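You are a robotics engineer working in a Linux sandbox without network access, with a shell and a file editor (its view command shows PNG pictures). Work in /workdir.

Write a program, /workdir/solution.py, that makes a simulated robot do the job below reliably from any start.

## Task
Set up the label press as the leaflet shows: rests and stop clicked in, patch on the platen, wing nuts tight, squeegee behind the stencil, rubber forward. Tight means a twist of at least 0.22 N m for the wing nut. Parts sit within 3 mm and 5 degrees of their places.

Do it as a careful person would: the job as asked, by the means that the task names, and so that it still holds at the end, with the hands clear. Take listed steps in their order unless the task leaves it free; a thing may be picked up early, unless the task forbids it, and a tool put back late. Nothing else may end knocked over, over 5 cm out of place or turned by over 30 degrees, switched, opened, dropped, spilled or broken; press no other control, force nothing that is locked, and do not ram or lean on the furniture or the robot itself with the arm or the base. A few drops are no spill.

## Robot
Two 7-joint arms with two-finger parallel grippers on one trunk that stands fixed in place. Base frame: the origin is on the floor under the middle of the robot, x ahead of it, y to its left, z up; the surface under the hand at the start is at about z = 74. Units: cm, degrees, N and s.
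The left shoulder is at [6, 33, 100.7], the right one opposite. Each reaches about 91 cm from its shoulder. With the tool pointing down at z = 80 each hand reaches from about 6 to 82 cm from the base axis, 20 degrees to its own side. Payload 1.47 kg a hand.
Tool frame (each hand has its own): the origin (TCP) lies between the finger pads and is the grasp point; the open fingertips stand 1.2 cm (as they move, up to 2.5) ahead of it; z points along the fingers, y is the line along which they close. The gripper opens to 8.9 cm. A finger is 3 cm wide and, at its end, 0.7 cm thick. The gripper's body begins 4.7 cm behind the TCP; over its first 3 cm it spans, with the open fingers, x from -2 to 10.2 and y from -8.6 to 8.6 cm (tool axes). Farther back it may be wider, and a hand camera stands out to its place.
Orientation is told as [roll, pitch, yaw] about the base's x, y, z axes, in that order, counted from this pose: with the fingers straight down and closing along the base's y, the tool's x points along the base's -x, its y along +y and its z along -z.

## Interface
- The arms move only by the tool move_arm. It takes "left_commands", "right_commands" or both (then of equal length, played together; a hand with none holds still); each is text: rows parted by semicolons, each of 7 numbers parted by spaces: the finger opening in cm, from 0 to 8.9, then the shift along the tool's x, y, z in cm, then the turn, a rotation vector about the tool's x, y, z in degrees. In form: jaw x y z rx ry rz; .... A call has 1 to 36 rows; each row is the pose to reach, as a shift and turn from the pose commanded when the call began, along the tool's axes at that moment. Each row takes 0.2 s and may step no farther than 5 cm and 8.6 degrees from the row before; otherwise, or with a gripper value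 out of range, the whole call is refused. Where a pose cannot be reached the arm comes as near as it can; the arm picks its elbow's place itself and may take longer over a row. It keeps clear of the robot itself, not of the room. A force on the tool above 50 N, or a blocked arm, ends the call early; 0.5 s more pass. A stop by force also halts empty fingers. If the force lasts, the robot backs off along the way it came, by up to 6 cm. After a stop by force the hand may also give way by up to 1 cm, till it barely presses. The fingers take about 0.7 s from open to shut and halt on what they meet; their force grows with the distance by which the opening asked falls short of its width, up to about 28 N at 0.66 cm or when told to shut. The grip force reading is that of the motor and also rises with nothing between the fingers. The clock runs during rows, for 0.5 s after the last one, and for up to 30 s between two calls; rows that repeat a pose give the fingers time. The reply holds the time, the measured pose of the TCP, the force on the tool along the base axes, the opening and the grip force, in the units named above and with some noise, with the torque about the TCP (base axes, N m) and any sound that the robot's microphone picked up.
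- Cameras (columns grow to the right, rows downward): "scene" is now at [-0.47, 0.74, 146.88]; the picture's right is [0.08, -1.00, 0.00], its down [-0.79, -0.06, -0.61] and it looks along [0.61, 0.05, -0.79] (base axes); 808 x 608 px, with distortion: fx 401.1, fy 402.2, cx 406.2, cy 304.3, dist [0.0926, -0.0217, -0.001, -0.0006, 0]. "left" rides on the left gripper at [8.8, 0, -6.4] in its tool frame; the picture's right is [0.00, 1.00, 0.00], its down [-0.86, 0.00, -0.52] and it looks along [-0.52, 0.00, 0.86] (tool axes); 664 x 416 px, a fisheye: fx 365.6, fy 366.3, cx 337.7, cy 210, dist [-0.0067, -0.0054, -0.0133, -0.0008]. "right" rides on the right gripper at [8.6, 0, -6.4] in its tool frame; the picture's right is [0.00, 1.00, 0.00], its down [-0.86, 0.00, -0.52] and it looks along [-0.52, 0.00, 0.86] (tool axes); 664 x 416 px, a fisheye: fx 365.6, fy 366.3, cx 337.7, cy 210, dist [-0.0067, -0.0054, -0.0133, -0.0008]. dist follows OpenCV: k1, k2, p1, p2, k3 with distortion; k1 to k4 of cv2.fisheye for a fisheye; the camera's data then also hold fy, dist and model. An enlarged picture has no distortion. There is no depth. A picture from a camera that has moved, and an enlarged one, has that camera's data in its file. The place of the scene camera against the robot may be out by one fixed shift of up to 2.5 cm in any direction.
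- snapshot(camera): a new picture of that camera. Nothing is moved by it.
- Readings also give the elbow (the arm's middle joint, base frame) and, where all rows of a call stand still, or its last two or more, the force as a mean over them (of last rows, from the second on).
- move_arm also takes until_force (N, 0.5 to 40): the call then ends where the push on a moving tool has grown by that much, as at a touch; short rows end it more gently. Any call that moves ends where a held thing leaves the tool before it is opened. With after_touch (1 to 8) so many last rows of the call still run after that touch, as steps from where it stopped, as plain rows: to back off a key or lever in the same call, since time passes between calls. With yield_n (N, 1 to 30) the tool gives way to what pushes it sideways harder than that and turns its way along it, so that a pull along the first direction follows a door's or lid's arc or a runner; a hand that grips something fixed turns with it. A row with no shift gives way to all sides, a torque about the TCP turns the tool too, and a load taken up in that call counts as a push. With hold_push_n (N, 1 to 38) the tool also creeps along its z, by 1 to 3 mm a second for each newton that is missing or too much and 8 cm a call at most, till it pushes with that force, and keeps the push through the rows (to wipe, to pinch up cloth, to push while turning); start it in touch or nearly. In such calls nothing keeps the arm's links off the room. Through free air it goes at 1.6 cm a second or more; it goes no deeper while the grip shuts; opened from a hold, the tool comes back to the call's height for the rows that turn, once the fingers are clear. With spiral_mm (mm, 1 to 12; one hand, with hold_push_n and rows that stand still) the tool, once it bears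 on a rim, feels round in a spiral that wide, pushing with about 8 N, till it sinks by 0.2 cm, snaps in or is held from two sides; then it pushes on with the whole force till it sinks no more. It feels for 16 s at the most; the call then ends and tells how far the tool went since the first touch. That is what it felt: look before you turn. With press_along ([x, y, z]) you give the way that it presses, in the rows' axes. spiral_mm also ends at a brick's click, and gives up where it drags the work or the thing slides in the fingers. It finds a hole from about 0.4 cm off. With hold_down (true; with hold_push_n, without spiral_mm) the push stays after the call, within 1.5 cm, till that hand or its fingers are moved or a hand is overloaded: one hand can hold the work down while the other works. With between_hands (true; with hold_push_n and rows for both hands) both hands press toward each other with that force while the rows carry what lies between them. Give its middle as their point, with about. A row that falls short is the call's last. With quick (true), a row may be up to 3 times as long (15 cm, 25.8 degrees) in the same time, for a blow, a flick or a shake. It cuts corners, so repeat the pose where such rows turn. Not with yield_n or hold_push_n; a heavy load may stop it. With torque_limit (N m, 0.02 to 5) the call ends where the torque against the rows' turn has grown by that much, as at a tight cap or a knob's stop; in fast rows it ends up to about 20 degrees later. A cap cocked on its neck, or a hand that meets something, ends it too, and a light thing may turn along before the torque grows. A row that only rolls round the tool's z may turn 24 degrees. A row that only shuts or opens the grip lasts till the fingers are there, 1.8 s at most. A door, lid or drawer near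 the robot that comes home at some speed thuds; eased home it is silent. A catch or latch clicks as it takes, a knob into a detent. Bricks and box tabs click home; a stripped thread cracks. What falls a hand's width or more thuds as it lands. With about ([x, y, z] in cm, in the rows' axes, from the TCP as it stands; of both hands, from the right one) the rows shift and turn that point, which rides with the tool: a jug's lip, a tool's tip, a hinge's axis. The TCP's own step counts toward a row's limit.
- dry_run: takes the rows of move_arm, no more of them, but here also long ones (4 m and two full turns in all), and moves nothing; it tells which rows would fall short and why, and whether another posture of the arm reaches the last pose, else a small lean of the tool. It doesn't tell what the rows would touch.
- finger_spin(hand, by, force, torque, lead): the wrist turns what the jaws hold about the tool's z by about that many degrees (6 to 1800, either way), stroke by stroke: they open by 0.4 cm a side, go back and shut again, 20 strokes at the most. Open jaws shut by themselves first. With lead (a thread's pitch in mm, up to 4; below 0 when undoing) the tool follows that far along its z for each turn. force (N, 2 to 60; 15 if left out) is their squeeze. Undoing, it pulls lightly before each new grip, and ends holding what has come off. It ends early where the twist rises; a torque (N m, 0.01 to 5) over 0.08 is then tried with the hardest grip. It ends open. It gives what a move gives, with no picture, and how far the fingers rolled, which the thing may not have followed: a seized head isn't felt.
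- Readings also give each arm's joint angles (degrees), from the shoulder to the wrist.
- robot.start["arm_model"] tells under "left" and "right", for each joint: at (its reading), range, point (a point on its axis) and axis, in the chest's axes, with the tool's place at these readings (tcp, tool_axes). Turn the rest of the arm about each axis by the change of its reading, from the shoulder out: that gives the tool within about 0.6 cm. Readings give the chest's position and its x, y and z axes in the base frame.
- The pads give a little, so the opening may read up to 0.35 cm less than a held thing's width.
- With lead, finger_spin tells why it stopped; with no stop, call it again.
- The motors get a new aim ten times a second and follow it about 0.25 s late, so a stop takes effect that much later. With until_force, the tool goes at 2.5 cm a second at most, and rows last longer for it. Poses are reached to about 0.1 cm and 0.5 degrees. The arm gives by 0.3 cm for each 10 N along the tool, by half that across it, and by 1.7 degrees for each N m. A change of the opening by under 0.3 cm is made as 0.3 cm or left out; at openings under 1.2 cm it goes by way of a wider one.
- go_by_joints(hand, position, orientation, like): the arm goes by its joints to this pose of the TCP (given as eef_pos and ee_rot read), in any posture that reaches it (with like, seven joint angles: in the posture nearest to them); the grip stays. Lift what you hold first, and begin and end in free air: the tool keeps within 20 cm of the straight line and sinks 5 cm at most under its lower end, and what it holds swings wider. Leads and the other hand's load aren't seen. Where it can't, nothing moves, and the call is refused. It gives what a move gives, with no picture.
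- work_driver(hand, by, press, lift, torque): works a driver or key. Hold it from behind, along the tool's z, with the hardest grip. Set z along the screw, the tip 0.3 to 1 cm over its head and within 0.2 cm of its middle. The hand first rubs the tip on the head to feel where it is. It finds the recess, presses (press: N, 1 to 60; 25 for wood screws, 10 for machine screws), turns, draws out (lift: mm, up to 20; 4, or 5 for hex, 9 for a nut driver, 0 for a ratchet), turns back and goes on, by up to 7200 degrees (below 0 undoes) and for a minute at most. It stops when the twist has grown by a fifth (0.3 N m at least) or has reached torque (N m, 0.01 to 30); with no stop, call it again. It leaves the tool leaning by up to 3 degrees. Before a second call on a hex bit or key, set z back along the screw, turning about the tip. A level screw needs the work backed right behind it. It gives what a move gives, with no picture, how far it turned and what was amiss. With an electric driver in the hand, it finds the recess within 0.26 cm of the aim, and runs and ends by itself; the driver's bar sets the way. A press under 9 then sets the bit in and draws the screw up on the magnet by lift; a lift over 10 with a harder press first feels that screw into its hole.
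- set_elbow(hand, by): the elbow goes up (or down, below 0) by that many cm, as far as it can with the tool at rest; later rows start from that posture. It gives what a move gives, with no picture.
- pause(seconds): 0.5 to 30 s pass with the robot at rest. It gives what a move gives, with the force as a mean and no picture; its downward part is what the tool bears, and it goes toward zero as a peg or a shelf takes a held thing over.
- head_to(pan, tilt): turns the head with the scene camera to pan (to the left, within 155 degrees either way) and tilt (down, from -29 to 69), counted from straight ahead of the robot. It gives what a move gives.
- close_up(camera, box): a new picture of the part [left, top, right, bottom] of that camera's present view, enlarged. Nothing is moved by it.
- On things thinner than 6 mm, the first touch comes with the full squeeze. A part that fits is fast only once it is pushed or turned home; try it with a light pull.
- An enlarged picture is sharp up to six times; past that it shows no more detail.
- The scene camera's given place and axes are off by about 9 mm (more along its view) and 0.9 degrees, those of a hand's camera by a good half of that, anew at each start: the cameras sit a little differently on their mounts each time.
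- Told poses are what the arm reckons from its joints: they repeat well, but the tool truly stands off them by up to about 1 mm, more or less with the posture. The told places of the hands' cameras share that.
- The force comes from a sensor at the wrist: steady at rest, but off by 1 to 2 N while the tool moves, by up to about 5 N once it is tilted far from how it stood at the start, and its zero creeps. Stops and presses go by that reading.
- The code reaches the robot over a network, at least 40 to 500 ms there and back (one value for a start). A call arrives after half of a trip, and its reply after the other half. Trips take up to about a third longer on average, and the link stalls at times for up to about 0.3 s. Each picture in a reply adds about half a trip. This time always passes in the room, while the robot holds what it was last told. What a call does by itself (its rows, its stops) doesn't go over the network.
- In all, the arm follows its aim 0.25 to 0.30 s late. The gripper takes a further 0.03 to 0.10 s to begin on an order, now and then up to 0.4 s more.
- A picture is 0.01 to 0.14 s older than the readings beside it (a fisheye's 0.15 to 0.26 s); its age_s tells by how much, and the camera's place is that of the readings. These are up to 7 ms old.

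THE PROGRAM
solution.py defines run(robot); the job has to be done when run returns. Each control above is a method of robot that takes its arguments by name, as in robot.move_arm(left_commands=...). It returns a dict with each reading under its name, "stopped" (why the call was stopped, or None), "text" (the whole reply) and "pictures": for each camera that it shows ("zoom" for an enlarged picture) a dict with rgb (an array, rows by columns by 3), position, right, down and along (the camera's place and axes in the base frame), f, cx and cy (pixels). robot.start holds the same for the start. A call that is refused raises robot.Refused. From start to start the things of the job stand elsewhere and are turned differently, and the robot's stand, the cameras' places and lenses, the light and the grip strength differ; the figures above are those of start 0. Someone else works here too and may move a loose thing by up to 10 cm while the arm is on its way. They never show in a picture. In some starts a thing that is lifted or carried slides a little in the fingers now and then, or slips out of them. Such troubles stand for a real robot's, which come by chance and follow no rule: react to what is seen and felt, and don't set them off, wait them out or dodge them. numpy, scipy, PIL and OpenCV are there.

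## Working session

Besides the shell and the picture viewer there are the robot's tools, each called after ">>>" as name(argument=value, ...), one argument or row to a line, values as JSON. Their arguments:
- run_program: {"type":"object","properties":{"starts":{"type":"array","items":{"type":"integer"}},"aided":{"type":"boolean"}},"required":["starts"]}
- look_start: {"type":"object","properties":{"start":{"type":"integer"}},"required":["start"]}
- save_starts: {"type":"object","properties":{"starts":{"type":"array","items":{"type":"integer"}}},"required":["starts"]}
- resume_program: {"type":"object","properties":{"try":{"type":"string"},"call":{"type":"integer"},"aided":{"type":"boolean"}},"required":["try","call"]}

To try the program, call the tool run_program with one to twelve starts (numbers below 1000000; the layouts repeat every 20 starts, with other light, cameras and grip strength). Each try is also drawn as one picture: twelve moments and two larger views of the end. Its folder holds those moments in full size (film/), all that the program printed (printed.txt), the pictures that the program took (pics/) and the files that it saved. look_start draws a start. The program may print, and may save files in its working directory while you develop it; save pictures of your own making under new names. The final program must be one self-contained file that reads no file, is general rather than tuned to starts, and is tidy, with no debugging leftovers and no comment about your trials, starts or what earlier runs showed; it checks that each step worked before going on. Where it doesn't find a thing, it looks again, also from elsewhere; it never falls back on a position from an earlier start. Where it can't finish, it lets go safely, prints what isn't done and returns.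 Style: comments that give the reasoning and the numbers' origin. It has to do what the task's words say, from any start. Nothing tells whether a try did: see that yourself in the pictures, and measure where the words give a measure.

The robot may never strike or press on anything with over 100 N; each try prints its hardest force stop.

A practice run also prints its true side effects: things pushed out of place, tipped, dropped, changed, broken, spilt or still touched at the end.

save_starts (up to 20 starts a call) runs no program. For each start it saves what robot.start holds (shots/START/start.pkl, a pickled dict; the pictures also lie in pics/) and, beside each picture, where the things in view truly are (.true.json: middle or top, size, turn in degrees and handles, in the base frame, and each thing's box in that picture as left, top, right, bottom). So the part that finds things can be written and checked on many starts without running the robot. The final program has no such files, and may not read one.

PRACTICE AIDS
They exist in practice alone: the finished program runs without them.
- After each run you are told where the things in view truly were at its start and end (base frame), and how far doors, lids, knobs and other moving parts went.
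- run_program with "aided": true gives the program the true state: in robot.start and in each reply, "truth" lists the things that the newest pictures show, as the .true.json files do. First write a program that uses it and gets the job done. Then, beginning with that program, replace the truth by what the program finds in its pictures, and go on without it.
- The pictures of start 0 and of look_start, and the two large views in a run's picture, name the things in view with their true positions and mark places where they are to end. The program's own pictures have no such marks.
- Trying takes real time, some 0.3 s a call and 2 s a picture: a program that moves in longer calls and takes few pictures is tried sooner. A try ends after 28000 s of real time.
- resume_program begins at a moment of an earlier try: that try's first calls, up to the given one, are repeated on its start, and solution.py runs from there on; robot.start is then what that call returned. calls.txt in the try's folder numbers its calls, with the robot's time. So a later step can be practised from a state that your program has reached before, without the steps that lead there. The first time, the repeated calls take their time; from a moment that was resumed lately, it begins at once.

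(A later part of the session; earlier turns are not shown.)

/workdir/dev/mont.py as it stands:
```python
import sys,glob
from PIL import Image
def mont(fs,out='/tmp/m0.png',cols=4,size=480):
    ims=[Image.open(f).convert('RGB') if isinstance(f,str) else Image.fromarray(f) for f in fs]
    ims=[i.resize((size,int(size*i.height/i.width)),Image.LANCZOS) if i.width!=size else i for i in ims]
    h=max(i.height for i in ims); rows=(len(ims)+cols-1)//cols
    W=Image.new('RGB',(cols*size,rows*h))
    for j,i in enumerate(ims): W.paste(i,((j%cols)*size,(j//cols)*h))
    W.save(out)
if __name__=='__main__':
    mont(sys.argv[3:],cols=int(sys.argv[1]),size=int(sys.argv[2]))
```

```bash
cd /workdir; cat src/h_plan.py src/i_handling.py
```

```text
# ---------------------------------------------------------------------------------------------
# Choosing arm and grasp
# ---------------------------------------------------------------------------------------------

Grasp = collections.namedtuple("Grasp", "pose width cost")  # pose: the tool in the thing's frame
Plan = collections.namedtuple("Plan", "cost arm grasp goal")

ANY_YAW = range(0, 360, 30)
HOVER = 6.0  # how far over its grasp the hand takes its last look, and lifts the thing to

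# Grasps from above: (width, the fingertips' place on the thing, yaws, cost). Yaw 0 closes along
# the thing's y. The tips go as deep as what it stands on allows, as it may slide in the grip. The
# squeegee is held high, because the ribs on the fingers' backs must stay over the screen's frame.
ACROSS, ALONG = (0, 180), (90, 270)
GRASPS = {
    "rest": [(1.8, (0, 0, 2.0), ANY_YAW, 0)],
    "stop": [(1.6, (0, 0, 2.6), ANY_YAW, 0)],
    "platen": [(5.6, (0, y, 0.3), ALONG, abs(y)) for y in (0, -2, 2, -5.5, 5.5)],
    "patch": [(5.2, (0, 0, -0.08), ALONG, 0)]
    + [(5.2, (0, y, 0.06), ALONG, 1 + abs(y)) for y in (0, -2.5, 2.5)],
    "spacer": [(2.4, (0, 0, 0.1), ANY_YAW, 0)],
    "screen": [(3.2, (7.8, 0, 0.3), ALONG, 0), (2.2, (-8.3, 0, 0.45), ALONG, 2)]
    + [(2.2, (x, y, 0.45), ACROSS, 1 + abs(x)) for x in (0, -4, 3) for y in (-8.9, 8.9)],
    "bar": [(2.4, (0, y, 0.1), ALONG, abs(y)) for y in (0, -2.5, 2.5, -6, 6)],
    "nut": [(4.16, (0, 0, 0.8), ACROSS, 0), (0.44, (0, 0, 1.35), ALONG, 1.5)],
    "squeegee": [(4.2, (0, 0, 0.72), ALONG, 0)]
    + [(4.2, (0, y, 0.2), ALONG, 2 + abs(y)) for y in (0, -3, 3)],
}

# Grasps of a thing on its side, whose x then points down: (width, the fingertips' place, yaws,
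# the fingers' slant from its axis). A pad is 3.2 cm wide; these places keep its one corner off
# the table as the thing lies, and its other corner off the ground once the thing is stood up.
# The last ones of each thing only serve to fetch it out of a tight spot.
SIDE_GRASPS = {
    "rest": [(1.8, (0.7, 0, 2.5), ACROSS, 90), (1.8, (0.0, 0, 2.35), ACROSS, 60),
             (1.8, (-0.6, 0, 1.8), ACROSS, 30), (3.7, (0.7, 0, 1.85), ALONG, 90)],
    "stop": [(1.6, (0.6, 0, 3.2), ACROSS, 90), (1.6, (-0.1, 0, 2.6), ACROSS, 60),
             (1.6, (-0.7, 0, 2.2), ACROSS, 30), (5.2, (0.6, 0, 2.6), ALONG, 90)],
    "spacer": [(2.4, (0.5, 0, 1.1), ACROSS, 90), (2.4, (0.5, 0, -0.3), ACROSS, 90),
               (0.8, (0.3, 0, 0.4), ALONG, 90)],
    "nut": [(4.16, (0.85, 0, 1.9), ACROSS, 90), (4.16, (0.85, 0, 0.9), ACROSS, 90),
            (2.3, (0.72, 0, 1.15), ALONG, 90)],
}


def leaning(radius, angle):
    return shift(x=radius) @ turn(y=angle) @ shift(x=-radius)


# On the rim of its foot, a nut tips upright from up to 45 degrees, a spacer from up to 70. So they
# may be let go leaning, and the hand that took them from above stays off the table.
LEANING = {"nut": leaning(0.9, 27), "spacer": leaning(1.2, 52)}


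def is_upright(pose):
    return pose[2, 2] > 0.7


def unroll(pose):
    """The turn about its own axis after which the x of a thing on its side points down."""
    return turn(z=np.degrees(np.arctan2(-pose[2, 1], -pose[2, 0])))


def grasps(name, pose):
    def tool(width, tips, yaw, slant=0):
        return shift(*tips) @ turn(y=-slant) @ turn(z=yaw) @ DOWN @ shift(z=-fingertip(width))

    if not is_upright(pose):
        return [Grasp(unroll(pose) @ tool(width, tips, yaw, slant), width, 0)
                for width, tips, yaws, slant in SIDE_GRASPS.get(name, []) for yaw in yaws]
    found = [Grasp(tool(width, tips, yaw), width, cost)
             for width, tips, yaws, cost in GRASPS[name] for yaw in yaws]
    if SHAPES[name].radius < 3:  # narrower than a pad, so the pad can stand aside from an obstacle
        found += [Grasp(grasp.pose @ shift(x=x), grasp.width, grasp.cost + 1.5)
                  for grasp in found for x in (-0.8, 0.8)]
    for grasp in list(found):
        if name == "squeegee" and grasp.cost == 0:  # the high hold has none of the pads to spare
            continue
        if name != "patch":  # a shallower hold
            found.append(Grasp(grasp.pose @ shift(z=-0.3), grasp.width, grasp.cost + 4))
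        for side in (-1, 1):  # leaning by 12 degrees, over a corner of the pads, gains 5 cm of reach
            corner = shift(1.5 * side, 0, fingertip(grasp.width))
            found.append(Grasp(grasp.pose @ corner @ turn(y=-12 * side) @ inv(corner), grasp.width,
                               grasp.cost + 5))
    return sorted(found, key=lambda grasp: grasp.cost)


def drawn_up(tool, height):
    """The tool drawn up by this height, as steeply as the plane of its pads allows."""
    return shift(*height * unit((0, 0, 1) - tool[2, 1] * tool[:3, 1])) @ tool


def opening_at(bench, thing, tool, width):
    """The opening for fingers round a thing of this width, with the room to their sides; the
    widest that leaves as much room outside them as inside, or failing that the best."""
    def rate(spare):
        opening = round(min(width + 2 * spare, OPEN), 1)
        if bench.room(hand_shape(opening), tool, thing, 0.1) < 0.03:
            return -1, opening
        return min(spare, bench.room(hand_shape(opening), drawn_up(tool, 0.6), thing, 0.7)), opening

    best = rate(0.7)
    return best if best[0] > 0.5 else max(best, rate(0.45), rate(0.25))


def effort(bench, arm, thing, tool, width, rise):
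    """The cost of having the tool here, and rise above it: infinite without reach or room."""
    berth = bench.berth(bench.arms[arm is bench.arms[0]])
    if norm((berth - tool)[:2, 3]) < 24:  # the robot would keep it off the other hand, parked there
        return np.inf
    joints = arm.posture(tool)
    if joints is None or arm.posture(shift(z=rise) @ tool, joints) is None:
        return np.inf
    room, _ = opening_at(bench, thing, tool, width)
    if room < 0.1:
        return np.inf
    # A stretched elbow (joint 4 under 50 degrees) and a wrist near its limit leave no reserve.
    strain = max(50 - joints[3], 0) / 15 + max(abs(joints[6]) - 140, 0) / 15 + abs(joints[6]) / 1000
    failures = sum(other is arm and rows_needed(goal, tool, 5.0) < 2 for other, goal in bench.mishaps)
    return 6 * (0.7 - room) + strain + abs(tool[1, 3] - arm.shoulder[1]) / 100 + 2 * failures


def free_spots(bench, thing):
    """Places on the table with 4 cm of room all round the thing, each at least 10 cm from the
    ones before, nearest first. The table's edge isn't known, so none lies nearer to the robot
    than the things on it do."""
    reach = thing.shape.radius + 4
    disc = Shape([rod(reach, 0.1, 3)], step=2)
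    nearest = min(carry(pose, shape.corners)[:, 0].min() for shape, pose in bench.obstacles())
    spots = [np.array([x, y, bench.level]) for x in np.arange(nearest + reach - 3, 70, 2.5)
             for y in np.arange(-45, 46, 2.5)]
    taken = []
    for spot in sorted(spots, key=lambda spot: norm(spot - (40, 0, bench.level))):
        if (all(norm(spot - other) >= 10 for other in taken)
                and bench.room(disc, shift(*spot), thing, 0.05) > 0):
            taken.append(spot)
            yield shift(*spot)


class Planner:
    """Weighs the ways to bring a thing to one of its goals, where it must be able to rise."""

    def __init__(self, bench, thing, goals, rise):
        self.bench, self.thing, self.goals, self.rise, self.known = bench, thing, goals, rise, {}

    def effort(self, arm, tool, width, rise):
        key = (arm.side, width, rise, *tool.round(2).flat)
            self.known[key] = effort(self.bench, arm, self.thing, tool, width, rise)

    def cheapest(self, pose, options, goals, rise):
        best = Plan(np.inf, None, None, None)
        for grasp, arm in itertools.product(options, self.bench.arms):
            if grasp.cost >= best.cost:
                break
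            first = grasp.cost + self.effort(arm, pose @ grasp.pose, grasp.width, HOVER)
            for goal in goals if first < best.cost else []:
                total = first + self.effort(arm, goal @ grasp.pose, grasp.width, rise)
                if total < best.cost:
                    best = Plan(total, arm, grasp, goal)
        return best if best.arm else None

    def direct(self, pose):
        """The cheapest way from this pose to a goal in one grasp, or None. To be turned, a nut
        has to be held by its wing tips and from straight above."""
        options = grasps(self.thing.name, pose)
        if self.thing.name == "nut":
            options = [grasp for grasp in options if grasp.cost == 0 and is_upright(pose)]
        return self.cheapest(pose, options, self.goals, self.rise)

    def stopover(self):
        """A first move to a free spot: to stand a thing up, to turn it round for another grasp,
        or to pass it to the other arm. A spot from which one grasp leads to the goal comes first.
        Returns the plan, and the pose in which the thing will rest."""
        name, pose = self.thing.name, self.thing.pose
        ways = [(UPRIGHT, UPRIGHT, True)]  # how it is let go, how it rests, whether it is the last stop
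        if not is_upright(pose):
            roll = inv(unroll(pose))
            lying = KINDS[name].restings[-1][0] @ roll
            ways = [(LEANING[name] @ roll, UPRIGHT, last) for last in (True, False) if name in LEANING]
            ways += [(lying, lying, name not in LEANING)]
        options, spots = grasps(name, pose), list(itertools.islice(free_spots(self.bench, self.thing), 8))
        for (release, resting, last), spot in itertools.product(ways, spots):
            found = []
            for place in (spot @ turn(z=yaw) for yaw in range(0, 360, 45)):
                first = self.cheapest(pose, options, [place @ release], 4.0)
                second = first and self.direct(place @ resting) if last else first
                if second:
                    found.append((first.cost + second.cost, first, place @ resting))
            if found:
                return min(found, key=lambda way: way[0])[1:]
        raise Trouble(f"no grasp brings the {name} to its place")


# ---------------------------------------------------------------------------------------------
# Picking up and putting down
# ---------------------------------------------------------------------------------------------

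SEATED = 0.35  # heights are known to about 0.2 cm; a part on top of its pin stands 0.7 or more higher


def frame_for(thing):
    """Half the width, in the camera's pixels, of a picture that holds the thing at close range."""
    return 272 if thing.shape.radius > 6 else 200


def loose(bench, name):
    return [thing for thing in bench.things if thing.name == name and not thing.placed]


def review(bench, thing):
    """Finds a loose thing afresh in close pictures from two sides, or seeks it elsewhere. Its
    neighbours are sought anew too, where the pictures show their places empty."""
    def has_gone(other):
        others = bench.obstacles(other)
        return (any(shown(view, other.shape, other.pose, others) > 0.9 for view in views)
                and agreement(views, KINDS[other.name], other.pose, others) < 0.2)

    views = bench.inspect(thing.middle, 21 + thing.shape.radius, 3 if bench.mishaps else 2)
    gone = [other for name in KINDS for other in loose(bench, name)
            if other is thing or norm(other.middle - thing.middle) < 15 and has_gone(other)]
    bench.things = [other for other in bench.things if other not in gone]
    enter_finds(bench, views, sorted({other.name for other in gone}), SURE, gone)
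    complete(bench, thing.name)
    return min(loose(bench, thing.name), key=lambda other: norm(other.middle - thing.middle))


def refit(bench, thing, views):
    """A thing's pose in these pictures, and the share of its edges found; a round one keeps its yaw."""
    is_round = is_upright(thing.pose) and not KINDS[thing.name].restings[0][1]
    return settle(views, thing.shape, thing.pose, bench.obstacles(thing), 0.2,
                  (1, 1, 0, 0, 0, 0 if is_round else 5))


def confirm(bench, thing, view):
    """Corrects a thing's pose by a picture; fails if it doesn't show about where it should."""
    pose, share = refit(bench, thing, [view])
    if 0.7 * agreement([view], KINDS[thing.name], pose, bench.obstacles(thing)) + 0.3 * share < 0.45:
        raise Trouble(f"the {thing.name} is not where it was")
    thing.pose = pose


def rise(arm, height, stride=1.0):
    return arm.move(shift(z=height) @ arm.aim, stride)


def squeeze(arm, width):
    """Grips a thing of this width; returns whether the fingers halted on it. Asking 0.8 cm less
    gives the full force, and keeps empty fingers from swinging on down into the table."""
    stopped = arm.set_jaw(width - 0.8 if width > 2 else 0)
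    return not stopped and -0.3 < arm.gap - width < 0.25


def holds(arm):
    return arm.load is not None and arm.gap > arm.width - 0.3


def check_load(arm):
    if not holds(arm):
        raise Trouble(f"the {arm.load.name} slipped out of the fingers")


def fit_in_hand(view, shape, grip, others):
    """A held thing's pose in the tool, and the share of its edges found. Flat pads leave it free
    to slide and to turn only in their own plane."""
    hand = inv(view.camera) @ view.hand
    sight = view, shape, lambda step: hand @ about_middle(shape, grip, step), others
    step, share = align([sight], [0.3, 0.1, 0.3, 0.5, 2, 0.5], 0.15)
    return about_middle(shape, grip, step), share


def reach_round(bench, thing, arm, tool, width):
    """Brings open fingers down round a thing. Where the grasp needs all the depth there is, they
    feel for the ground, and then leave room for the way their tips swing down as they shut."""
    arm.set_jaw(opening_at(bench, thing, tool, width)[1])
    arm.home_in(drawn_up(tool, 3))
    if arm.move(tool, 0.3, until_force=4):
        raise Trouble(f"the fingers met something on their way round the {thing.name}")
    if bench.room(hand_shape(round(width, 1)), tool, thing, 0.1) < 0.08:
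        touched = arm.move(drawn_up(tool, -0.6), 0.1, until_force=3)
        arm.move(drawn_up(arm.pose, fingertip(width) - fingertip(arm.gap) + 0.06) if touched else tool, 0.2)


def pick(bench, thing, arm, grasp):
    view = bench.look_from(arm, drawn_up(thing.pose @ grasp.pose, HOVER), frame_for(thing))
    confirm(bench, thing, view)
    tool = thing.pose @ grasp.pose
    reach_round(bench, thing, arm, tool, grasp.width)
    if not squeeze(arm, grasp.width):
        raise Trouble(f"the fingers shut to {arm.gap} cm where the {thing.name} was")
    x, _, z = (inv(tool) @ arm.pose)[:3, 3]  # across the pads, their closing has centred it
    grip = inv(grasp.pose @ shift(x, 0, z))
    arm.seen, share = fit_in_hand(arm.look(frame_for(thing)), thing.shape, grip, bench.obstacles(thing))
    if share < 0.45 or norm(carry(arm.seen, thing.shape.middle) - carry(grip, thing.shape.middle)) > 1:
        raise Trouble(f"the {thing.name} doesn't sit in the fingers as it should")
    arm.load, arm.grip, arm.width = thing, grip, arm.gap
    if rise(arm, 1.5, 0.3) or rise(arm, HOVER - 1.5):
        raise Trouble(f"the {thing.name} did not come up")
    check_load(arm)


def watch_load(arm):
    """Takes a picture, and follows the load if it has slid in the fingers, most likely downward.

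    Rounded edges make a fit err along the sight line by up to 0.5 cm, but much alike in each
    picture; so only the change since the grasp counts, and only beyond its scatter of 0.2 cm.
    """
    check_load(arm)
    shape, view = arm.load.shape, arm.look(frame_for(arm.load))
    down = -arm.pose[2, :3] * (1, 0, 1)
    fits = [(*fit_in_hand(view, shape, shift(*down * slide) @ arm.seen, []), slide)
            for slide in (0, 0.35, 0.7, 1.05, 1.4)]
    seen, share, _ = max(fits, key=lambda fit: fit[1] - 0.04 * fit[2])
    if share < 0.45:
        raise Trouble(f"the {arm.load.name} has turned in the fingers")
    if shape.radius < 4:  # a small thing's distance is so unsure that it is taken to have only sunk
        before, now = carry(arm.seen, shape.middle), carry(seen, shape.middle)
        ways = np.array([unit(now - EYE), down])
        astray, _ = np.linalg.solve(ways @ ways.T + 0.02 * np.eye(2), ways @ (now - before))
        seen = shift(*-astray * ways[0]) @ seen
    if norm(carry(seen, shape.corners) - carry(arm.seen, shape.corners), axis=1).mean() > 0.2:
        arm.grip, arm.seen = seen @ inv(arm.seen) @ arm.grip, seen
    return view


def measure_press(bench, arm, view):
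    """Where the press lies to this arm in this posture: tool poses are off by up to 1 mm."""
    plate = hinged(bench.plate_angle)
    others = [(thing.shape, thing.pose) for thing in bench.things if thing.placed]
    others += [(arm.load.shape, view.hand @ arm.grip)] if arm.load else []
    back, middle = inv(view.camera), arm.press @ shift(x=-10)

    def press(step):
        return middle @ shift(*step[:2]) @ turn(z=step[2]) @ shift(x=10)

    sights = [(view, PRESS, lambda step: back @ press(step), others + [(PLATE, arm.press @ plate)]),
              (view, PLATE, lambda step: back @ press(step) @ plate, others)]
    return press(align(sights, [0.1, 0.1, 0.2], 0.12)[0])


def lower(arm, goal, beyond=0.4):
    """Lowers the load straight down till it meets something; returns how far over the goal it is."""
    height = (goal @ inv(arm.grip))[2, 3]
    arm.move(shift(z=height - beyond - arm.pose[2, 3]) @ arm.aim, 0.15, until_force=4)
    return arm.pose[2, 3] - height


def seat(arm, goal, entry):
    """Puts the load on its pins or in its hole, which it first meets entry over the goal. There
    is only 0.5 mm of play, so it often lands on the rim and has to feel its way in."""
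    for _ in range(2):
        arm.home_in(shift(z=entry + 0.5) @ goal @ inv(arm.grip))
        over = lower(arm, goal)
        if over > SEATED and holds(arm):
            arm.rows([np.zeros(6)] * 3, hold_push_n=8, spiral_mm=4,
                     press_along=(-arm.pose[2, :3]).round(4).tolist())
            over = lower(arm, goal)
        if over <= SEATED or not holds(arm):  # if it has slipped out here, it may have fallen right
            return
        rise(arm, entry + 2 - over, 0.4)
        watch_load(arm)
    raise Trouble(f"the {arm.load.name} stays {over:.1f} cm over its place")


def seat_between_ribs(arm, goal):
    """The platen's ribs are 3.5 mm high and leave the patch under 2 mm of play to each side; where
    it lands on one, it is tried a little to the left and to the right."""
    for aside in (0, 0.15, -0.15, 0.3, -0.3):
        arm.home_in(shift(z=0.9) @ goal @ shift(y=aside) @ inv(arm.grip))
        if lower(arm, goal) < 0.22 or not holds(arm):
            return
    raise Trouble("the patch does not get between the ribs")


def let_go(arm, pose):
    """Opens the fingers by 3 mm a side, which fits in anywhere, and draws them up off the thing."""
    arm.load.pose, arm.load = pose, None
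    arm.set_jaw(arm.width + 0.6)
    rise(arm, HOVER)


def put_down(bench, arm, goal, resting):
    """Sets the load down on the table, or back in its holder."""
    bench.travel(arm, shift(z=4) @ goal @ inv(arm.grip))
    with contextlib.suppress(Trouble):  # however it has turned, it is lowered till it touches
        watch_load(arm)
    check_load(arm)
    seat(arm, goal, 1.2)
    let_go(arm, resting)


def fetch(bench, name, goals, height):
    """Picks up a thing of this name in a grasp that suits one of the goals, by way of stopovers
    where need be. Returns the arm and that goal."""
    complete(bench, name)
    thing = min(loose(bench, name),
                key=lambda thing: (not is_upright(thing.pose), norm(thing.middle - goals[0][:3, 3])))
    for _ in range(4):
        thing = review(bench, thing)
        planner = Planner(bench, thing, goals, height)
        direct = planner.direct(thing.pose)
        if direct:
            pick(bench, thing, direct.arm, direct.grasp)
            return direct.arm, direct.goal
        (_, arm, grasp, goal), resting = planner.stopover()
        pick(bench, thing, arm, grasp)
        put_down(bench, arm, goal, resting)
    raise Trouble(f"the {name} would not come to lie fit for its grasp")


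def withdraw(bench, arm):
    """After trouble: puts back what the hand holds, and leaves it empty and clear of the work."""
    if holds(arm):
        try:
            put_down(bench, arm, arm.load.pose, arm.load.pose)
        except (Trouble, arm.robot.Refused):
            if holds(arm):
                lower(arm, shift(z=bench.level - lowest(arm.load.shape, arm.pose @ arm.grip))
                      @ arm.pose @ arm.grip)
                let_go(arm, arm.pose @ arm.grip)
    if arm.load:  # lost: it is sought first under the place where that happened
        shape, pose = arm.load.shape, arm.pose @ arm.grip
        floor = support(bench, carry(pose, [shape.middle]))[0]
        arm.load.pose, arm.load = shift(z=floor - lowest(shape, pose)) @ pose, None
    if bench.tool_room(arm, arm.pose) < 2:
        arm.set_jaw(max(arm.jaw, arm.gap + 0.6))
        rise(arm, HOVER)
```

```bash
cd /workdir; cat src/j_steps.py src/k_run.py; cat dev/hooks.py; cat dev/x6.py dev/x5.py
```

```text
# ---------------------------------------------------------------------------------------------
# The leaflet's steps
# ---------------------------------------------------------------------------------------------

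def handiest(bench, arms, tools):
    """Of these arms and tool poses, the pair that has reach and room with the least strain."""
    def strain(option):
        arm, tool = option
        joints = arm.posture(tool)
        if joints is None or bench.room(hand_shape(OPEN), shift(z=HOVER) @ tool) < 1:
            return np.inf
        return max(70 - joints[3], 0) + abs(joints[6] - arm.joints[6]) / 10 + max(abs(joints[6]) - 140, 0)

    best = min(itertools.product(arms, tools), key=strain)
    if strain(best) == np.inf:
        raise Trouble(f"no hand gets to {tools[0][:3, 3].round()}")
    return best


def fold_plate(bench):
    """Shut fingers push the plate down along its arc, between the studs and 1 cm from its edge.
    They touch it with their near edge, so their middle goes 0.6 cm farther back."""
    def tool(angle, start, off=0.0):
        point = carry(bench.press @ hinged(angle), (-4.6, 0, PLATE_TOP + off))
        return shift(*point + 0.6 * bench.press[:3, 0] + (0, 0, fingertip(0)) - start[:3, 3]) @ start

    angle = bench.plate_angle
    arm, start = handiest(bench, bench.arms, [tool(angle, bench.press @ turn(z=yaw) @ DOWN, 1)
                                              for yaw in (90, 270)])
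    bench.travel(arm, shift(z=HOVER) @ start)
    arm.set_jaw(0)
    if not arm.move(start, 1.0, until_force=6):
        arm.move(tool(angle, start), 0.2, until_force=6)
        for part in np.array_split(np.arange(angle, -4, -2.5), 2):
            arm.play([tool(max(step, -2), start) for step in part], until_force=25)
    rise(arm, 7)
    arm.set_jaw(OPEN)
    measure_plate(bench, [arm.look()])
    if abs(bench.plate_angle) > 3:
        measure_plate(bench, bench.inspect(carry(bench.press, (-3, 0, PLATE_TOP)), 25))
    if abs(bench.plate_angle) > 3:
        raise Trouble(f"the hinge plate stands at {bench.plate_angle:.0f} degrees")
    bench.plate_angle = 0.0


def bring(bench, name, place, yaws, entry):
    """Fetches a part and seats it at a place on the press. Returns the arm and the part's pose."""
    goals = [bench.press @ shift(*place) @ turn(z=yaw) for yaw in yaws]
    arm, goal = fetch(bench, name, goals, entry + 2)
    if name == "nut":  # with the wrist wound back, for a long first turn
        goal = wound(arm, carry(goal @ inv(arm.grip), (0, 0, 0)), WOUND_BACK) @ arm.grip
    bench.travel(arm, shift(z=entry + 2) @ goal @ inv(arm.grip))
    goal = measure_press(bench, arm, watch_load(arm)) @ inv(bench.press) @ goal
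    arm.sounds = ""
    if name == "patch":
        seat_between_ribs(arm, goal)
    else:
        seat(arm, goal, entry)
    return arm, goal


def check_place(bench, arm, thing):
    """Sees that a part lies at its place, with a margin on the task's 3 mm and 5 degrees. Pins,
    studs and ribs leave less play than that, so where they hold it only a gross miss is believed."""
    def is_right(views):
        pose, share = refit(bench, thing, views)
        miss = inv(thing.pose) @ pose
        allowed = {"patch": (0.22, 0.45), "squeegee": 0.21}.get(thing.name, 0.45)
        return share > 0.45 and norm(miss[:2, 3] / allowed) < 1 and norm(turn_of(miss)) < 3

    arm.set_jaw(OPEN)
    if not (is_right([arm.look(frame_for(thing))])
            or is_right(bench.inspect(thing.middle, 21 + thing.shape.radius, 3, arm))):
        raise Trouble(f"the {thing.name} doesn't show at its place")
    thing.placed = True


def lay(bench, *part):
    arm, goal = bring(bench, *part)
    thing = arm.load
    let_go(arm, goal)
    check_place(bench, arm, thing)


def click_in(bench, name, socket):
    """A peg drops in to 1 mm short of home; shut fingers then press on its top till it snaps."""
    arm, goal = bring(bench, name, (*socket, 0.7), ANY_YAW, 1.1)
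    peg = arm.load
    let_go(arm, goal)
    check_place(bench, arm, peg)
    top = carry(peg.pose, (0, 0, peg.shape.corners[:, 2].max() + fingertip(0)))
    arm, tool = handiest(bench, [arm], [arm.upright(top, twist) for twist in range(30, 331, 30)])
    bench.travel(arm, shift(z=3) @ tool)
    arm.set_jaw(0)
    arm.home_in(shift(z=1) @ tool)
    unloaded = arm.force[2]
    touched = arm.move(shift(z=-0.5) @ tool, 0.15, until_force=4)
    for _ in range(9):  # arm and fingers give 0.4 cm for about 7 N; a push fit takes up to 45 N
        if not touched or "snap" in arm.sounds or arm.force[2] - unloaded > 40:
            break
        if arm.rows([(0, 0, depth, 0, 0, 0) for depth in (0.1, 0.2, 0.3, 0.4)]):
            break
    over, push = arm.pose[2, 3] - tool[2, 3], arm.force[2] - unloaded
    rise(arm, HOVER)
    if not touched or abs(over) > SEATED or "snap" not in arm.sounds and push < 38:
        peg.placed = False
        raise Trouble(f"the {name} did not click in")


# ---------------------------------------------------------------------------------------------
# The wing nuts
# ---------------------------------------------------------------------------------------------

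WING_SPAN, WING_THICKNESS = [grasp[0] for grasp in GRASPS["nut"]]
NUT_GRIP = GRASPS["nut"][0][1][2] + fingertip(WING_SPAN)  # the TCP's height over the nut's foot
THREAD_START, BAR_TOP = 7.8, 7.1  # a nut slips 0.7 cm over the stud's tip before its thread takes
PITCH = 0.125  # M8
TIGHT = 0.38  # N m: the task's 0.22, plus the 0.15 by which a reading may chatter
WOUND_BACK, WOUND_UP = 30, 320  # the wrist's range for clockwise turns


def wound(arm, point, progress):
    """The tool pointing down at a point, with the wrist this far through a clockwise turn."""
    return arm.upright(point, 180 + arm.sign * (progress - 180))


def progress_of(arm):
    start = wound(arm, arm.pose[:3, 3], 0)
    return turn_of(inv(start) @ arm.pose)[2] % 360


def roll(arm, angle, step, **options):
    """Turns the tool about its own axis, clockwise from above, in rows of at most this step."""
    angles = np.linspace(0, angle, int(abs(angle) / step) + 2)[1:]
    return arm.rows([(0, 0, 0, 0, 0, angle) for angle in angles], **options)


def start_nut(bench, stud):
    """Sets a nut on a stud and gives it a first turn under a light push; a pull tells that the
    thread has taken. Returns with the nut in the fingers."""
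    arm, _ = bring(bench, "nut", (*stud, THREAD_START), ANY_YAW, STUD_TOP - THREAD_START)
    check_load(arm)
    for _ in range(2):
        roll(arm, (WOUND_UP - WOUND_BACK) / 2, 12, hold_push_n=4, torque_limit=0.15)
    height = arm.pose[2, 3]
    arm.move(shift(z=0.8) @ arm.aim, 0.08, until_force=7)
    check_load(arm)
    if arm.pose[2, 3] - height > 0.2:
        rise(arm, 3)
        raise Trouble("the nut's thread did not take")
    nut, arm.load = arm.load, None
    nut.pose, nut.placed = arm.pose @ arm.grip, True
    return arm, nut


def regrip(bench, arm, nut):
    """Takes the nut anew by its wing tips, with the wrist wound back as far as they allow."""
    x, y, z = nut.pose[:3, 3]
    point = x, y, max(z, arm.press[2, 3] + BAR_TOP) + NUT_GRIP
    progress = progress_of(arm)
    arm.jaw = WING_SPAN + 1.2
    arm.rows([np.zeros(6)] + [six_of(inv(arm.aim) @ wound(arm, point, progress))])
    if progress - 180 > WOUND_BACK:
        roll(arm, -180, 22.6)
    if not squeeze(arm, WING_SPAN):
        raise Trouble(f"the fingers shut to {arm.gap} cm on the nut's wings")


def find_wings(bench, nut):
    """Sees how a nut stands on its stud, and brings open fingers round its wing tips."""
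    views, others = bench.inspect(nut.middle, 23), bench.obstacles(nut)
    poses = [settle(views, nut.shape, nut.pose @ turn(z=yaw), others, 0.15, (0.1, 0.1, 0.1, 0, 0, 10))[0]
             for yaw in range(0, 180, 15)]
    pose = max(poses, key=lambda pose: agreement(views, KINDS["nut"], pose, others))
    if agreement(views, KINDS["nut"], pose, others) < 0.3:
        raise Trouble("the nut doesn't show on its stud")
    nut.pose = pose
    arm, tool = handiest(bench, [views[0].arm], [shift(z=NUT_GRIP) @ pose @ turn(z=yaw) @ DOWN
                                                 for yaw in (0, 180)])
    bench.travel(arm, shift(z=HOVER) @ tool)
    arm.set_jaw(WING_SPAN + 1.2)
    if arm.move(tool, 0.3, until_force=4):
        raise Trouble("the fingers met something on their way round the nut")
    return arm


def run_down(bench, arm, nut):
    """Screws a nut down by half turns till it bears; slowly at the end, so as to stop there."""
    for _ in range(18):  # 0.7 cm of thread make 11 half turns
        regrip(bench, arm, nut)
        before, over = progress_of(arm), nut.pose[2, 3] - arm.press[2, 3] - BAR_TOP
        stopped = roll(arm, WOUND_UP - before, 15 if over > 0.2 else 6, torque_limit=0.08)
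        turned = progress_of(arm) - before
        nut.pose = nut.pose @ shift(z=-PITCH * turned / 360) @ turn(z=-turned)
        if stopped and over < 0.4:
            return
    raise Trouble("the nut does not come to bear on the bar")


def tighten(bench, arm, nut):
    """Takes the wings by their faces, over the stud's tip: there the pads' whole width is the
    lever. Turns in small steps till two readings in a row, which chatter, show the twist."""
    point = (*nut.pose[:2, 3], arm.press[2, 3] + STUD_TOP + 0.2 + fingertip(WING_THICKNESS))
    progress = progress_of(arm)
    arm.set_jaw(WING_SPAN + 1.2)
    arm.move(wound(arm, point, progress), 1.0)
    roll(arm, -90 if progress - 90 > WOUND_BACK else 90, 22.6)
    unloaded, twists = arm.torque[2], [0.0]
    if not squeeze(arm, WING_THICKNESS):
        raise Trouble(f"the fingers shut to {arm.gap} cm on the nut's wings")
    while min(twists[-2:]) < TIGHT and len(twists) < 35 and "crack" not in arm.sounds:
        arm.rows([(0, 0, 0, 0, 0, 2)] * 3)
        twists.append(arm.torque[2] - unloaded)
    arm.set_jaw(WING_SPAN + 1.2)
    rise(arm, HOVER)
    if min(twists[-2:]) < TIGHT:
        raise Trouble(f"the nut's twist came to only {max(twists):.2f} N m")


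def fasten(bench, stud):
    """Screws a nut onto a stud, or goes on with the one that is already on it."""
    place = carry(bench.press, (*stud, BAR_TOP))
    started = [thing for thing in bench.things
               if thing.name == "nut" and thing.placed and norm(thing.middle - place) < 3]
    arm, nut = (find_wings(bench, started[0]), started[0]) if started else start_nut(bench, stud)
    run_down(bench, arm, nut)
    tighten(bench, arm, nut)


# ---------------------------------------------------------------------------------------------
# The job
# ---------------------------------------------------------------------------------------------

def clear_hands(bench):
    for arm in bench.arms:
        bench.park(arm)


# In the leaflet's order. A part's row: its name, its place in the press's frame, the yaws it may
# have there, and how far over its place it first meets a pin, a stud or a rim.
STEPS = [
    ("find the press and its parts", take_stock),
    ("fold the hinge plate down", fold_plate),
    ("click in the left rest", click_in, "rest", RED_SOCKETS[0]),
    ("click in the right rest", click_in, "rest", RED_SOCKETS[1]),
    ("click in the stop", click_in, "stop", YELLOW_SOCKET),
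    ("put the platen on its pins", lay, "platen", (-15.1, 0, BOARD_TOP), (0, 180), 1.3),
    ("lay the patch on the platen", lay, "patch", (-15.1, 0, 3.6), (0, 180), 0.35),
    ("put a spacer on the right stud", lay, "spacer", (*STUDS[0], PLATE_TOP), ANY_YAW, 5.0),
    ("put a spacer on the left stud", lay, "spacer", (*STUDS[1], PLATE_TOP), ANY_YAW, 5.0),
    ("put the screen on the studs", lay, "screen", (-11.95, 0, 4.3), (0,), 4.2),
    ("put the clamp bar on the studs", lay, "bar", (-4.0, 0, 6.1), (0, 180), 2.4),
    ("tighten a wing nut on the right stud", fasten, STUDS[0]),
    ("tighten a wing nut on the left stud", fasten, STUDS[1]),
    ("lay the squeegee behind the stencil", lay, "squeegee", (-9.2, 0, 4.45), (0,), 2.7),
    ("take the hands clear", clear_hands),
]
TRIES = 5


def attempt(bench, failures, title, step, *arguments):
    """Runs a step till it works, freeing the hands after each failure; returns whether it did."""
    bench.mishaps = []
    for _ in range(TRIES):
        try:
            step(bench, *arguments)
            return True
        except failures as failure:
            print(f"{title}: {failure}")
            bench.mishaps.append(bench.errand)
        for arm in bench.arms:
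            with contextlib.suppress(*failures):
                withdraw(bench, arm)
    return False


def run(robot):
    bench, failures = Bench(robot), (Trouble, robot.Refused)
    for index, step in enumerate(STEPS):
        if not attempt(bench, failures, *step):
            with contextlib.suppress(*failures):
                clear_hands(bench)
            print("Not done: " + "; ".join(title for title, *_ in STEPS[index:]))
            return
    print("The press is set up.")


# ===== dev hooks =====
import types, sys, pickle, time, traceback
np.set_printoptions(precision=2, suppress=True, linewidth=220)
_LOG = None; _N = [0]; _VIEWS = []; _TRUTH = {}; _B = [None]
_KIND={'white platen':'platen','black patch':'patch','orange spacer':'spacer','violet label screen':'screen','clamp bar':'bar','label squeegee':'squeegee','red screen rest':'rest','yellow side stop':'stop','wing nut':'nut','stop holder':'holder','patch rest':'patch rest'}
def log(*a):
    print(*a, file=_LOG, flush=True)
def _rel(p):
    b=_B[0]
    return carry(inv(b.press), p) if b is not None and b.press is not None else p
class _Robot:
    def __init__(s, r): s._r=r; s.start=r.start; s.Refused=r.Refused
    def __getattr__(s, name):
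        f=getattr(s._r, name)
        def g(**kw):
            _N[0]+=1
            try: r=f(**kw)
            except s.Refused as e: log('  #%d REFUSED'%_N[0], name, e); raise
            if name=='close_up':
                s.truth=r.get('truth',[]); return r
            side=kw.get('hand') or ('left' if 'left_commands' in kw else 'right' if 'right_commands' in kw else None)
            if side is None: return r
            opts={k:v for k,v in kw.items() if not k.endswith('commands') and k not in('hand','position','orientation','like')}
            rows=kw.get(side+'_commands','').split(';')
            extra={k:v for k,v in r.items() if not k.startswith(('left_','right_','chest','head')) and 'joints allow' not in k and not k.startswith('stopped') and k not in('stopped','text','time_s','pictures','truth') and v}
            odd=[l for l in r['text'].split('\n') if l.strip() and not any(l.startswith(k) for k in r) and l.strip() not in str(r['stopped'])]
            if odd: extra['TEXT']=odd
            log('  #%d'%_N[0], '%.0fs'%r['time_s'], name[:4], side[0], len(rows), 'jaw',rows[0].split()[:1], opts or '', _rel(np.array(r[side+'_eef_pos'])), r[side+'_ee_rot'], 'F',r[side+'_contact_force'],'M',r[side+'_wrist_torque'],'gap',r[side+'_finger_gap'], 'q357',np.array(r[side+'_joint angles'])[[2,4,6]].round(), 'STOP '+str(r['stopped']) if r['stopped'] else '', extra or '')
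            return r
        return g
_init=Bench.__init__
def _U(x):
    if isinstance(x,tuple) and x[0]=='A': return np.array(x[1])
    if isinstance(x,dict): return {k:_U(v) for k,v in x.items()}
    return [_U(v) for v in x] if isinstance(x,list) else x
def _i(s, robot):
    st=_U(globals().get('_STATE'))
    if st: robot.start={'arm_model':st['model'],'chest position':st['chest'],**robot.start}; _N[0]=st['call']
    pickle.dump({k:robot.start[k] for k in('arm_model','chest position')},open('start.pkl','wb'))
    _init(s, robot); _B[0]=s
    if st:
        for a in s.arms: d=st['arms'][a.side]; a.mount,a.table_tones,a.press=d['mount'],np.float32(d['tones']),d['press']; a.jaw=round(min(a.gap,OPEN),1)
        d=st['bench']; s.level,s.press,s.leaflet,s.plate_angle=d['level'],d['press'],d['leaflet'],d['plate']
        for n,p,pl in d['things']: s.things.append(Thing(n,p)); s.things[-1].placed=pl
Bench.__init__=_i
_look=Arm.look
def _l(s, half=220):
    v=_look(s, half); v.n=_N[0]; v.truth=s.robot.truth; b=_B[0]
    _VIEWS.append(dict(n=v.n, side=s.side, pose=s.pose.copy(), gap=s.gap, mount=s.mount.copy(), tones=s.table_tones, press=s.press, truth=v.truth, told=v.told, f=v.focal, centre=v.centre, grip=s.grip if s.load else None, load=s.load.name if s.load else None,
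        bench=dict(level=b.level, press=b.press, leaflet=b.leaflet, plate=b.plate_angle, things=[(t.name,t.pose.copy(),t.placed) for t in b.things])))
    pickle.dump(_VIEWS, open('views.pkl','wb')); log('  #%d picture'%v.n, s.side[0]); return v
Arm.look=_l
def _true(view, name, pose):
    c=carry(pose, SHAPES[name].middle); e=[e for e in view.truth if _KIND.get(e['name'])==name]
    if not e: return ''
    e=min(e, key=lambda e: norm(c-e['centre'])); return 'vs truth %s tilt %s'%(c-e['centre'], e['tilt'])
def _six(T): return np.r_[T[:3,3], turn_of(T)]
def _wrap(name, after=None, before=None):
    f=globals()[name]
    def g(*a, **k):
        x=before(*a, **k) if before else None
        r=f(*a, **k)
        if after: after(x, r, *a, **k)
        return r
    globals()[name]=g
_wrap('finds', lambda x,r,b,views,name,e: log(' finds',name,[(round(float(s),2),*_rel(carry(T,SHAPES[name].middle)).round(1).tolist(),'up' if is_upright(T) else 'side') for s,T in r[:4]], _true(views[-1],name,r[0][1]) if r and views else ''))
_wrap('calibrate', lambda x,r,b,arm,v: log(' calib',arm.side,_six(arm.mount),_six(arm.press)))
_wrap('measure_plate', lambda x,r,b,v: log(' plate',b.plate_angle))
_wrap('confirm', lambda x,r,b,t,v: log(' confirm',t.name,_six(inv(x)@t.pose),_true(v,t.name,t.pose),'score %.2f'%(0.7*agreement([v],KINDS[t.name],t.pose,b.obstacles(t))+.3*settle([v],t.shape,t.pose,b.obstacles(t),.03)[1])), lambda b,t,v: t.pose.copy())
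_F=[]
_wrap('fit_in_hand', lambda x,r,v,sh,g,o: _F.append((round(float(r[1]),2),*(carry(r[0],sh.middle)-carry(g,sh.middle)).round(2).tolist())))
def _pk(x,r,b,t,arm,g): log(' inhand',_F[-1]); _F.clear()
_wrap('pick',_pk)
def _wl(x,r,arm): log(' watch',arm.load.name,'fits',[f[0] for f in _F[-5:]],'first',_F[-5][1:],'APPLIED %s'%_six(inv(x)@arm.grip) if arm.grip is not x else '',_true(r,arm.load.name,r.hand@arm.grip)); _F.clear()
_wrap('watch_load',_wl,lambda arm: arm.grip)
_wrap('refit',lambda x,r,b,t,V: sys._getframe(2).f_code.co_name=='is_right' and log('CHECK',t.name,len(V),'share %.2f'%r[1],'miss',_six(inv(t.pose)@r[0])[[0,1,5]],'fit',_true(V[-1],t.name,r[0]),'goal',_true(V[-1],t.name,t.pose)) if V else 0)
_wrap('measure_press', lambda x,r,b,arm,v: log(' press',_six(inv(x)@r),'abs',r[:3,3]), lambda b,arm,v: arm.press.copy())
_wrap('pick', None, lambda b,t,arm,g: log('PICK',t.name,arm.side,'cost',g.cost,'width',g.width,_rel(t.middle)))
_wrap('lower', lambda x,r,*a,**k: log(' lower left %.2f'%r))
_tinit=Trouble.__init__
def _ti(s,*a): _tinit(s,*a); log('TROUBLE',*a,_F or ''); _F.clear()
Trouble.__init__=_ti
_run=run
def run(robot):
    global _LOG
    _LOG=open('log.txt','w'); t=time.process_time()
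    try: _run(_Robot(robot))
    except Exception: log(traceback.format_exc()); print(traceback.format_exc()[-300:])
    import resource; log('cpu %.0f'%(time.process_time()-t),'MB',resource.getrusage(0).ru_maxrss//1024)

# ===== experiment: press the stop =====
def run(robot):
    bench=Bench(robot); arm=bench.arms[0]; peg=[t for t in bench.things if t.name=='stop'][0]; peg.placed=True
    top = carry(peg.pose, (0, 0, peg.shape.corners[:, 2].max() + fingertip(0)))
    arm, tool = handiest(bench, [arm], [arm.upright(top, twist) for twist in range(30, 331, 30)])
    bench.travel(arm, shift(z=3) @ tool)
    arm.set_jaw(0)
    arm.home_in(shift(z=1) @ tool)
    unloaded = arm.force.copy()
    arm.move(shift(z=-0.5) @ tool, 0.15, until_force=4)
    for push in (8,14,20,26,32,38):
        arm.rows([np.zeros(6)]*10, hold_push_n=push, yield_n=1)
        if 'snap' in arm.sounds: break
    rise(arm,HOVER); arm.set_jaw(OPEN)
    for v in bench.inspect(peg.middle, 16, 2, arm): log([e for e in v.truth if 'stop' in e['name']])

# ===== experiment: forced drops =====
_DROP={'armed':False,'rng':None}
_go0=Bench.go
def _go(bench, arm, goal):
    if arm.load and _DROP['armed'] and holds(arm):
        _DROP['armed']=False; rng=_DROP['rng']
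        path=bench.route(arm,goal); path+=between(path[-1],goal); n=len(path); u=rng.random()
        k=1 if u<.08 else n if u>.8 else int(rng.uniform(.45,1)*n)
        first=max(k-4,0)
        if first: arm.play(path[:first])
        part=(path+[goal]*2)[first:k+2]; text='; '.join(' '.join('%.4f'%v for v in (arm.jaw if first+i<k else arm.width+.8,*six_of(inv(arm.aim)@p))) for i,p in enumerate(part))
        arm.call('move_arm',**{arm.side+'_commands':text}); j=arm.jaw; arm.set_jaw(arm.width+.8); arm.set_jaw(j)
        log('DROP',arm.load.name,k,n,_rel(carry(arm.pose@arm.grip,arm.load.shape.middle)))
        raise Trouble('forced drop')
    return _go0(bench,arm,goal)
Bench.go=_go
_attempt0=attempt
def attempt(bench, failures, title, step, *a):
    if _DROP['rng'] is None: _DROP['rng']=np.random.default_rng(int(abs(bench.arms[0].pose[0,3])*1000))
    _DROP['armed']=_DROP['rng'].random()<(.35 if step is click_in else .6)
    log('STEP',title)
    return _attempt0(bench,failures,title,step,*a)
def run_down(bench,arm,nut): pass
def tighten(bench,arm,nut):
    arm.set_jaw(WING_SPAN+1.2); rise(arm,HOVER)
```

```bash
cd /workdir; cat dev/lg.sh dev/ctx.sh dev/t10.py dev/ed.py dev/vw.py; ls -d */ | head -30; ls runs 2>/dev/null | tail -25
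```

```text
#!/bin/bash
sed -e 's/np.float64//g' -e "s/'//g" -e 's/"[a-z]* joints allow a turn about the tools z of": \[[^]]*\]//' -e 's/{}//' -e 's/  */ /g' -e 's/\[ /[/g' -e 's/ \]/]/g' -e 's/, / /g' -e 's/until_force/uf/' -e 's/hold_push_n/push/' -e 's/torque_limit/tl/' -e 's/q357 \[[^]]*\]//' -e 's/-0\.0 /0 /g' -e 's/\b0\.0\b/0/g' -e 's/stopped in row/row/' -e 's/(\(right\|left\) hand)://' -e 's/the force on the tool changed by as much.*as was asked[^{]*/touch/' -e 's/\.0000\?//' -e 's/ move / /' -e 's/\(\.[0-9][0-9][0-9]\)[0-9]*/\1/g' -e 's/  */ /g' -e 's/ *$//' /workdir/runs/$1/log.txt | awk '/^ lag/{printf "%s",$0; next} {printf "\n%s",$0} END{print ""}'
#!/bin/bash
# ctx.sh RUN pattern before after [nth]
/workdir/dev/lg.sh $1 | sed -e 's/ M \[[^]]*\]//' > /tmp/l.txt; n=$(grep -n -E "$2" /tmp/l.txt | sed -n "${5:-1}p" | cut -d: -f1); sed -n "$((n-$3)),$((n+$4))p" /tmp/l.txt | cut -c1-${W:-200}
"""offline: review-like search on the views of a run at given call numbers.  t10.py RUN name n1,n2,.. [wary]"""
from vw import *
import lab
G=lab.__dict__
from prep import KIND
class FakeRobot:
    start=pickle.load(open('/workdir/shots/0/start.pkl','rb'))
def bench_at(d):
    b=Bench(FakeRobot); e=d['bench']; b.level,b.press,b.leaflet,b.plate_angle=e['level'],e['press'],e['leaflet'],e['plate']
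    for n,p,pl in e['things']: b.things.append(Thing(n,p)); b.things[-1].placed=pl
    return b
def truth_of(W,name): return [e for w in W for e in w.d['truth'] if KIND.get(e['name'])==name]
def report(W,name,F):
    for s,T in sorted(F,key=lambda f:-f[0])[:5]:
        c=carry(T,SHAPES[name].middle); E=truth_of(W,name); e=min(E,key=lambda e:norm(c-e['centre'])) if E else None
        print('  %.2f'%s,c,'tilt %.0f'%np.degrees(np.arccos(np.clip(T[2,2],-1,1))),'roll %.0f'%np.degrees(np.arcsin(T[2,1])), *(('err',c-e['centre'],'true tilt',e['tilt'],e['foot_top_z']) if e else ()))
def case(run,name,ns,wary):
    V,get=views(run); W=[get(i) for i,v in enumerate(V) if v['n'] in ns]; b=bench_at(W[-1].d); b.mishaps=[0]*wary
    w=W[0]; look=w.ground(np.array([332,332.]),b.level+2)[0]
    old=[min(loose_(b,name),key=lambda t:norm(t.middle-look))] if loose_(b,name) else []
    b.things=[t for t in b.things if t not in old]
    return W,b,old
def loose_(b,name): return [t for t in b.things if t.name==name and not t.placed]
if __name__=='__main__':
    run,name,ns=sys.argv[1],sys.argv[2],list(map(int,sys.argv[3].split(',')))
    W,b,old=case(run,name,ns,len(sys.argv)>4); t=time.time(); F=finds(b,W,name,old); print(round(time.time()-t,1),'s'); report(W,name,F)
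    if F:
        T=max(F,key=lambda f:f[0])[1]; mont([draw(w,[(SHAPES[name],T,b.obstacles())],crop=50) for w in W if w.edges(SHAPES[name],T,[]).any()],cols=3,size=400)
def sub(p,a,b):
    p='/workdir/'+p; s=open(p).read(); assert s.count(a)==1,(p,s.count(a),a); open(p,'w').write(s.replace(a,b))
import pickle,glob,sys,types
sys.path.insert(0,'/workdir/dev')
from lab import *
from PIL import Image
def views(run):
    V=pickle.load(open(f'/workdir/runs/{run}/views.pkl','rb')); P=sorted(glob.glob(f'/workdir/runs/{run}/pics/*_zoom.png'),key=lambda p:int(p.split('/')[-1].split('_')[0]))
    P=P[len(P)-len(V):]
    def get(i):
        v=V[i]; a=types.SimpleNamespace(side=v['side'],mount=v['mount'],pose=v['pose'],gap=v['gap'],table_tones=v['tones'],press=v['press'],grip=v['grip'])
        T=v['told']; w=View(dict(rgb=np.array(Image.open(P[i]).convert('RGB')),f=v['f'],cx=v['centre'][0],cy=v['centre'][1],position=T[:3,3],right=T[:3,0],down=T[:3,1],along=T[:3,2]),a); w.d=v; return w
    return V,get
def crop(v,p,r=6,g=.6):
    u=v.pixels(np.array(p,float)); h=int(r*v.focal/norm(v.camera[:3,3]-p))
    return (255*(cv2.getRectSubPix(v.rgb,(2*h,2*h),tuple(map(float,u)))/255.)**g).astype('uint8')
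dev/
pics/
runs/
shots/
src/
start0/
016_start212
016_start213
016_start214
016_start217
017_start200
017_start201
017_start203
017_start205
017_start207
017_start210
017_start212
017_start213
017_start214
017_start217
018_start300
018_start302
018_start304
018_start307
018_start310
018_start311
018_start314
018_start315
018_start317
018_start319
019_start311
```

```bash
cd /workdir; cat dev/lab.py; dev/lg.sh 018_start304 | grep -v '^ *#' | grep -n -A45 'DROP spacer' | cut -c1-230 | head -90
```

```text
import glob,pickle,sys,time,types
for f in sorted(glob.glob('/workdir/src/[a-h]_*.py')): exec(compile(open(f).read(),f,'exec'))
from mont import mont
np.set_printoptions(precision=2,suppress=True,linewidth=200)
def load(run):
    L=pickle.load(open(glob.glob(f'/workdir/runs/{run}/log.pkl')[0],'rb')); TR=list(L[-1].values()); arms={s:types.SimpleNamespace(side=s,mount=np.eye(4)) for s in('left','right')}
    V=[]
    for l in L[:-1]:
        a=arms[l['side']]; a.pose=l['pose']; a.gap=l['gap']; v=View(l['pic'],a); v.tag=l['tag']; V.append(v)
    return V,TR,arms
def draw(v,items,crop=None,im=None,size=None):
    im=(255*(v.rgb/255.)**.7).astype('uint8') if im is None else im; k=2; im=cv2.resize(im,None,fx=k,fy=k); U=[]
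    for sh,T,o in items:
        s=v.edges(sh,T,o); u=v.pixels(carry(T,sh.points[s])); U.append(u)
        for p in u: cv2.circle(im,tuple(int(c) for c in (p*k+.5*(k-1))*4),5,(0,255,255),-1,16,2)
    if crop is not None:
        U=np.vstack(U)*k; c=(U.min(0)+U.max(0))/2; h=(U.max(0)-U.min(0)).max()/2+crop; im=cv2.getRectSubPix(im,(int(2*h),int(2*h)),tuple(map(float,c)))
    return im
def plate_pose(a): return shift(z=HINGE_HEIGHT)@turn(y=a)@shift(z=-HINGE_HEIGHT)
RUNS=['010_start%d'%k for k in (100,101,102,103,104,106,109,110,112,113,114,116)]
80:DROP spacer 9 9 [-4.06 -5.52 10.89]
81-TROUBLE forced drop
82- finds spacer [(0.56 -3.9 -5.6 3.9 up) (0.56 -3.9 -5.6 3.9 up) (0.53 -27.8 -9.0 1.2 side) (0.53 -27.9 -9.1 1.2 side)] vs truth [0. 0.01 0.] tilt 0
83- finds spacer [(0.65 -28.9 -9.0 1.2 up) (0.58 -3.9 -5.5 3.9 up) (0.45 -29.0 -9.7 1.2 side) (0.44 -4.4 -6.1 4.7 side)] vs truth [0.02 0.26 0.83] tilt 0
84-PICK spacer right cost 0 width 2.4 [-28.91 -9. 1.23]
85- confirm spacer [0.19 0.04 0. 0. 0. 0.] vs truth [0.21 0.29 0.83] tilt 0 score 0.77
86-TROUBLE the fingers shut to 1.6 cm where the spacer was
87- finds spacer [(0.56 -29.0 -9.0 1.2 up) (0.35 -28.4 -9.1 2.0 side) (0.78 -28.9 -9.3 0.6 up)] vs truth [-0.12 0.31 0.83] tilt 0
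88- finds spacer [(0.65 -28.9 -9.0 1.2 up) (0.59 -3.9 -5.5 3.9 up) (0.46 -28.9 -9.7 1.2 side) (0.44 -4.4 -6.1 4.7 side)] vs truth [0.01 0.28 0.83] tilt 0
89-PICK spacer right cost 0 width 2.4 [-28.92 -8.99 1.23]
90- confirm spacer [0.3 -0.12 0. 0. 0. -0.] vs truth [0.31 0.14 0.83] tilt 0 score 0.73
91-TROUBLE the fingers shut to 1.65 cm where the spacer was
92- finds spacer [(0.58 -29.0 -9.0 1.2 up) (0.36 -28.4 -9.0 2.0 side) (0.4 -28.8 -9.2 1.4 side)] vs truth [-0.11 0.29 0.83] tilt 0
93- finds spacer [(0.65 -28.9 -9.0 1.2 up) (0.58 -3.9 -5.5 3.9 up) (0.5 -28.9 -9.4 1.2 side) (0.44 -4.4 -6.1 4.7 side)] vs truth [0.01 0.26 0.83] tilt 0
94-PICK spacer right cost 0 width 2.4 [-28.93 -9.01 1.23]
95- confirm spacer [0.01 0.13 0. 0. 0. 0.] vs truth [0.03 0.39 0.83] tilt 0 score 0.78
96-TROUBLE the fingers shut to 1.65 cm where the spacer was
97- finds spacer [(0.6 -29.0 -9.0 1.2 up) (0.36 -28.5 -9.1 2.0 side) (0.82 -28.9 -9.3 0.4 up)] vs truth [-0.1 0.28 0.83] tilt 0
98- finds spacer [(0.64 -28.9 -9.0 1.2 up) (0.58 -3.9 -5.5 3.9 up) (0.45 -29.0 -9.7 1.2 side) (0.42 -4.4 -6.1 4.7 side)] vs truth [-0.01 0.28 0.83] tilt 0
99-PICK spacer right cost 0 width 2.4 [-28.94 -8.99 1.23]
100- confirm spacer [0.34 -0.3 0. 0. 0. 0.] vs truth [0.31 -0.04 0.83] tilt 0 score 0.72
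101-TROUBLE the fingers shut to 1.6 cm where the spacer was
102-cpu 221 MB 313
```

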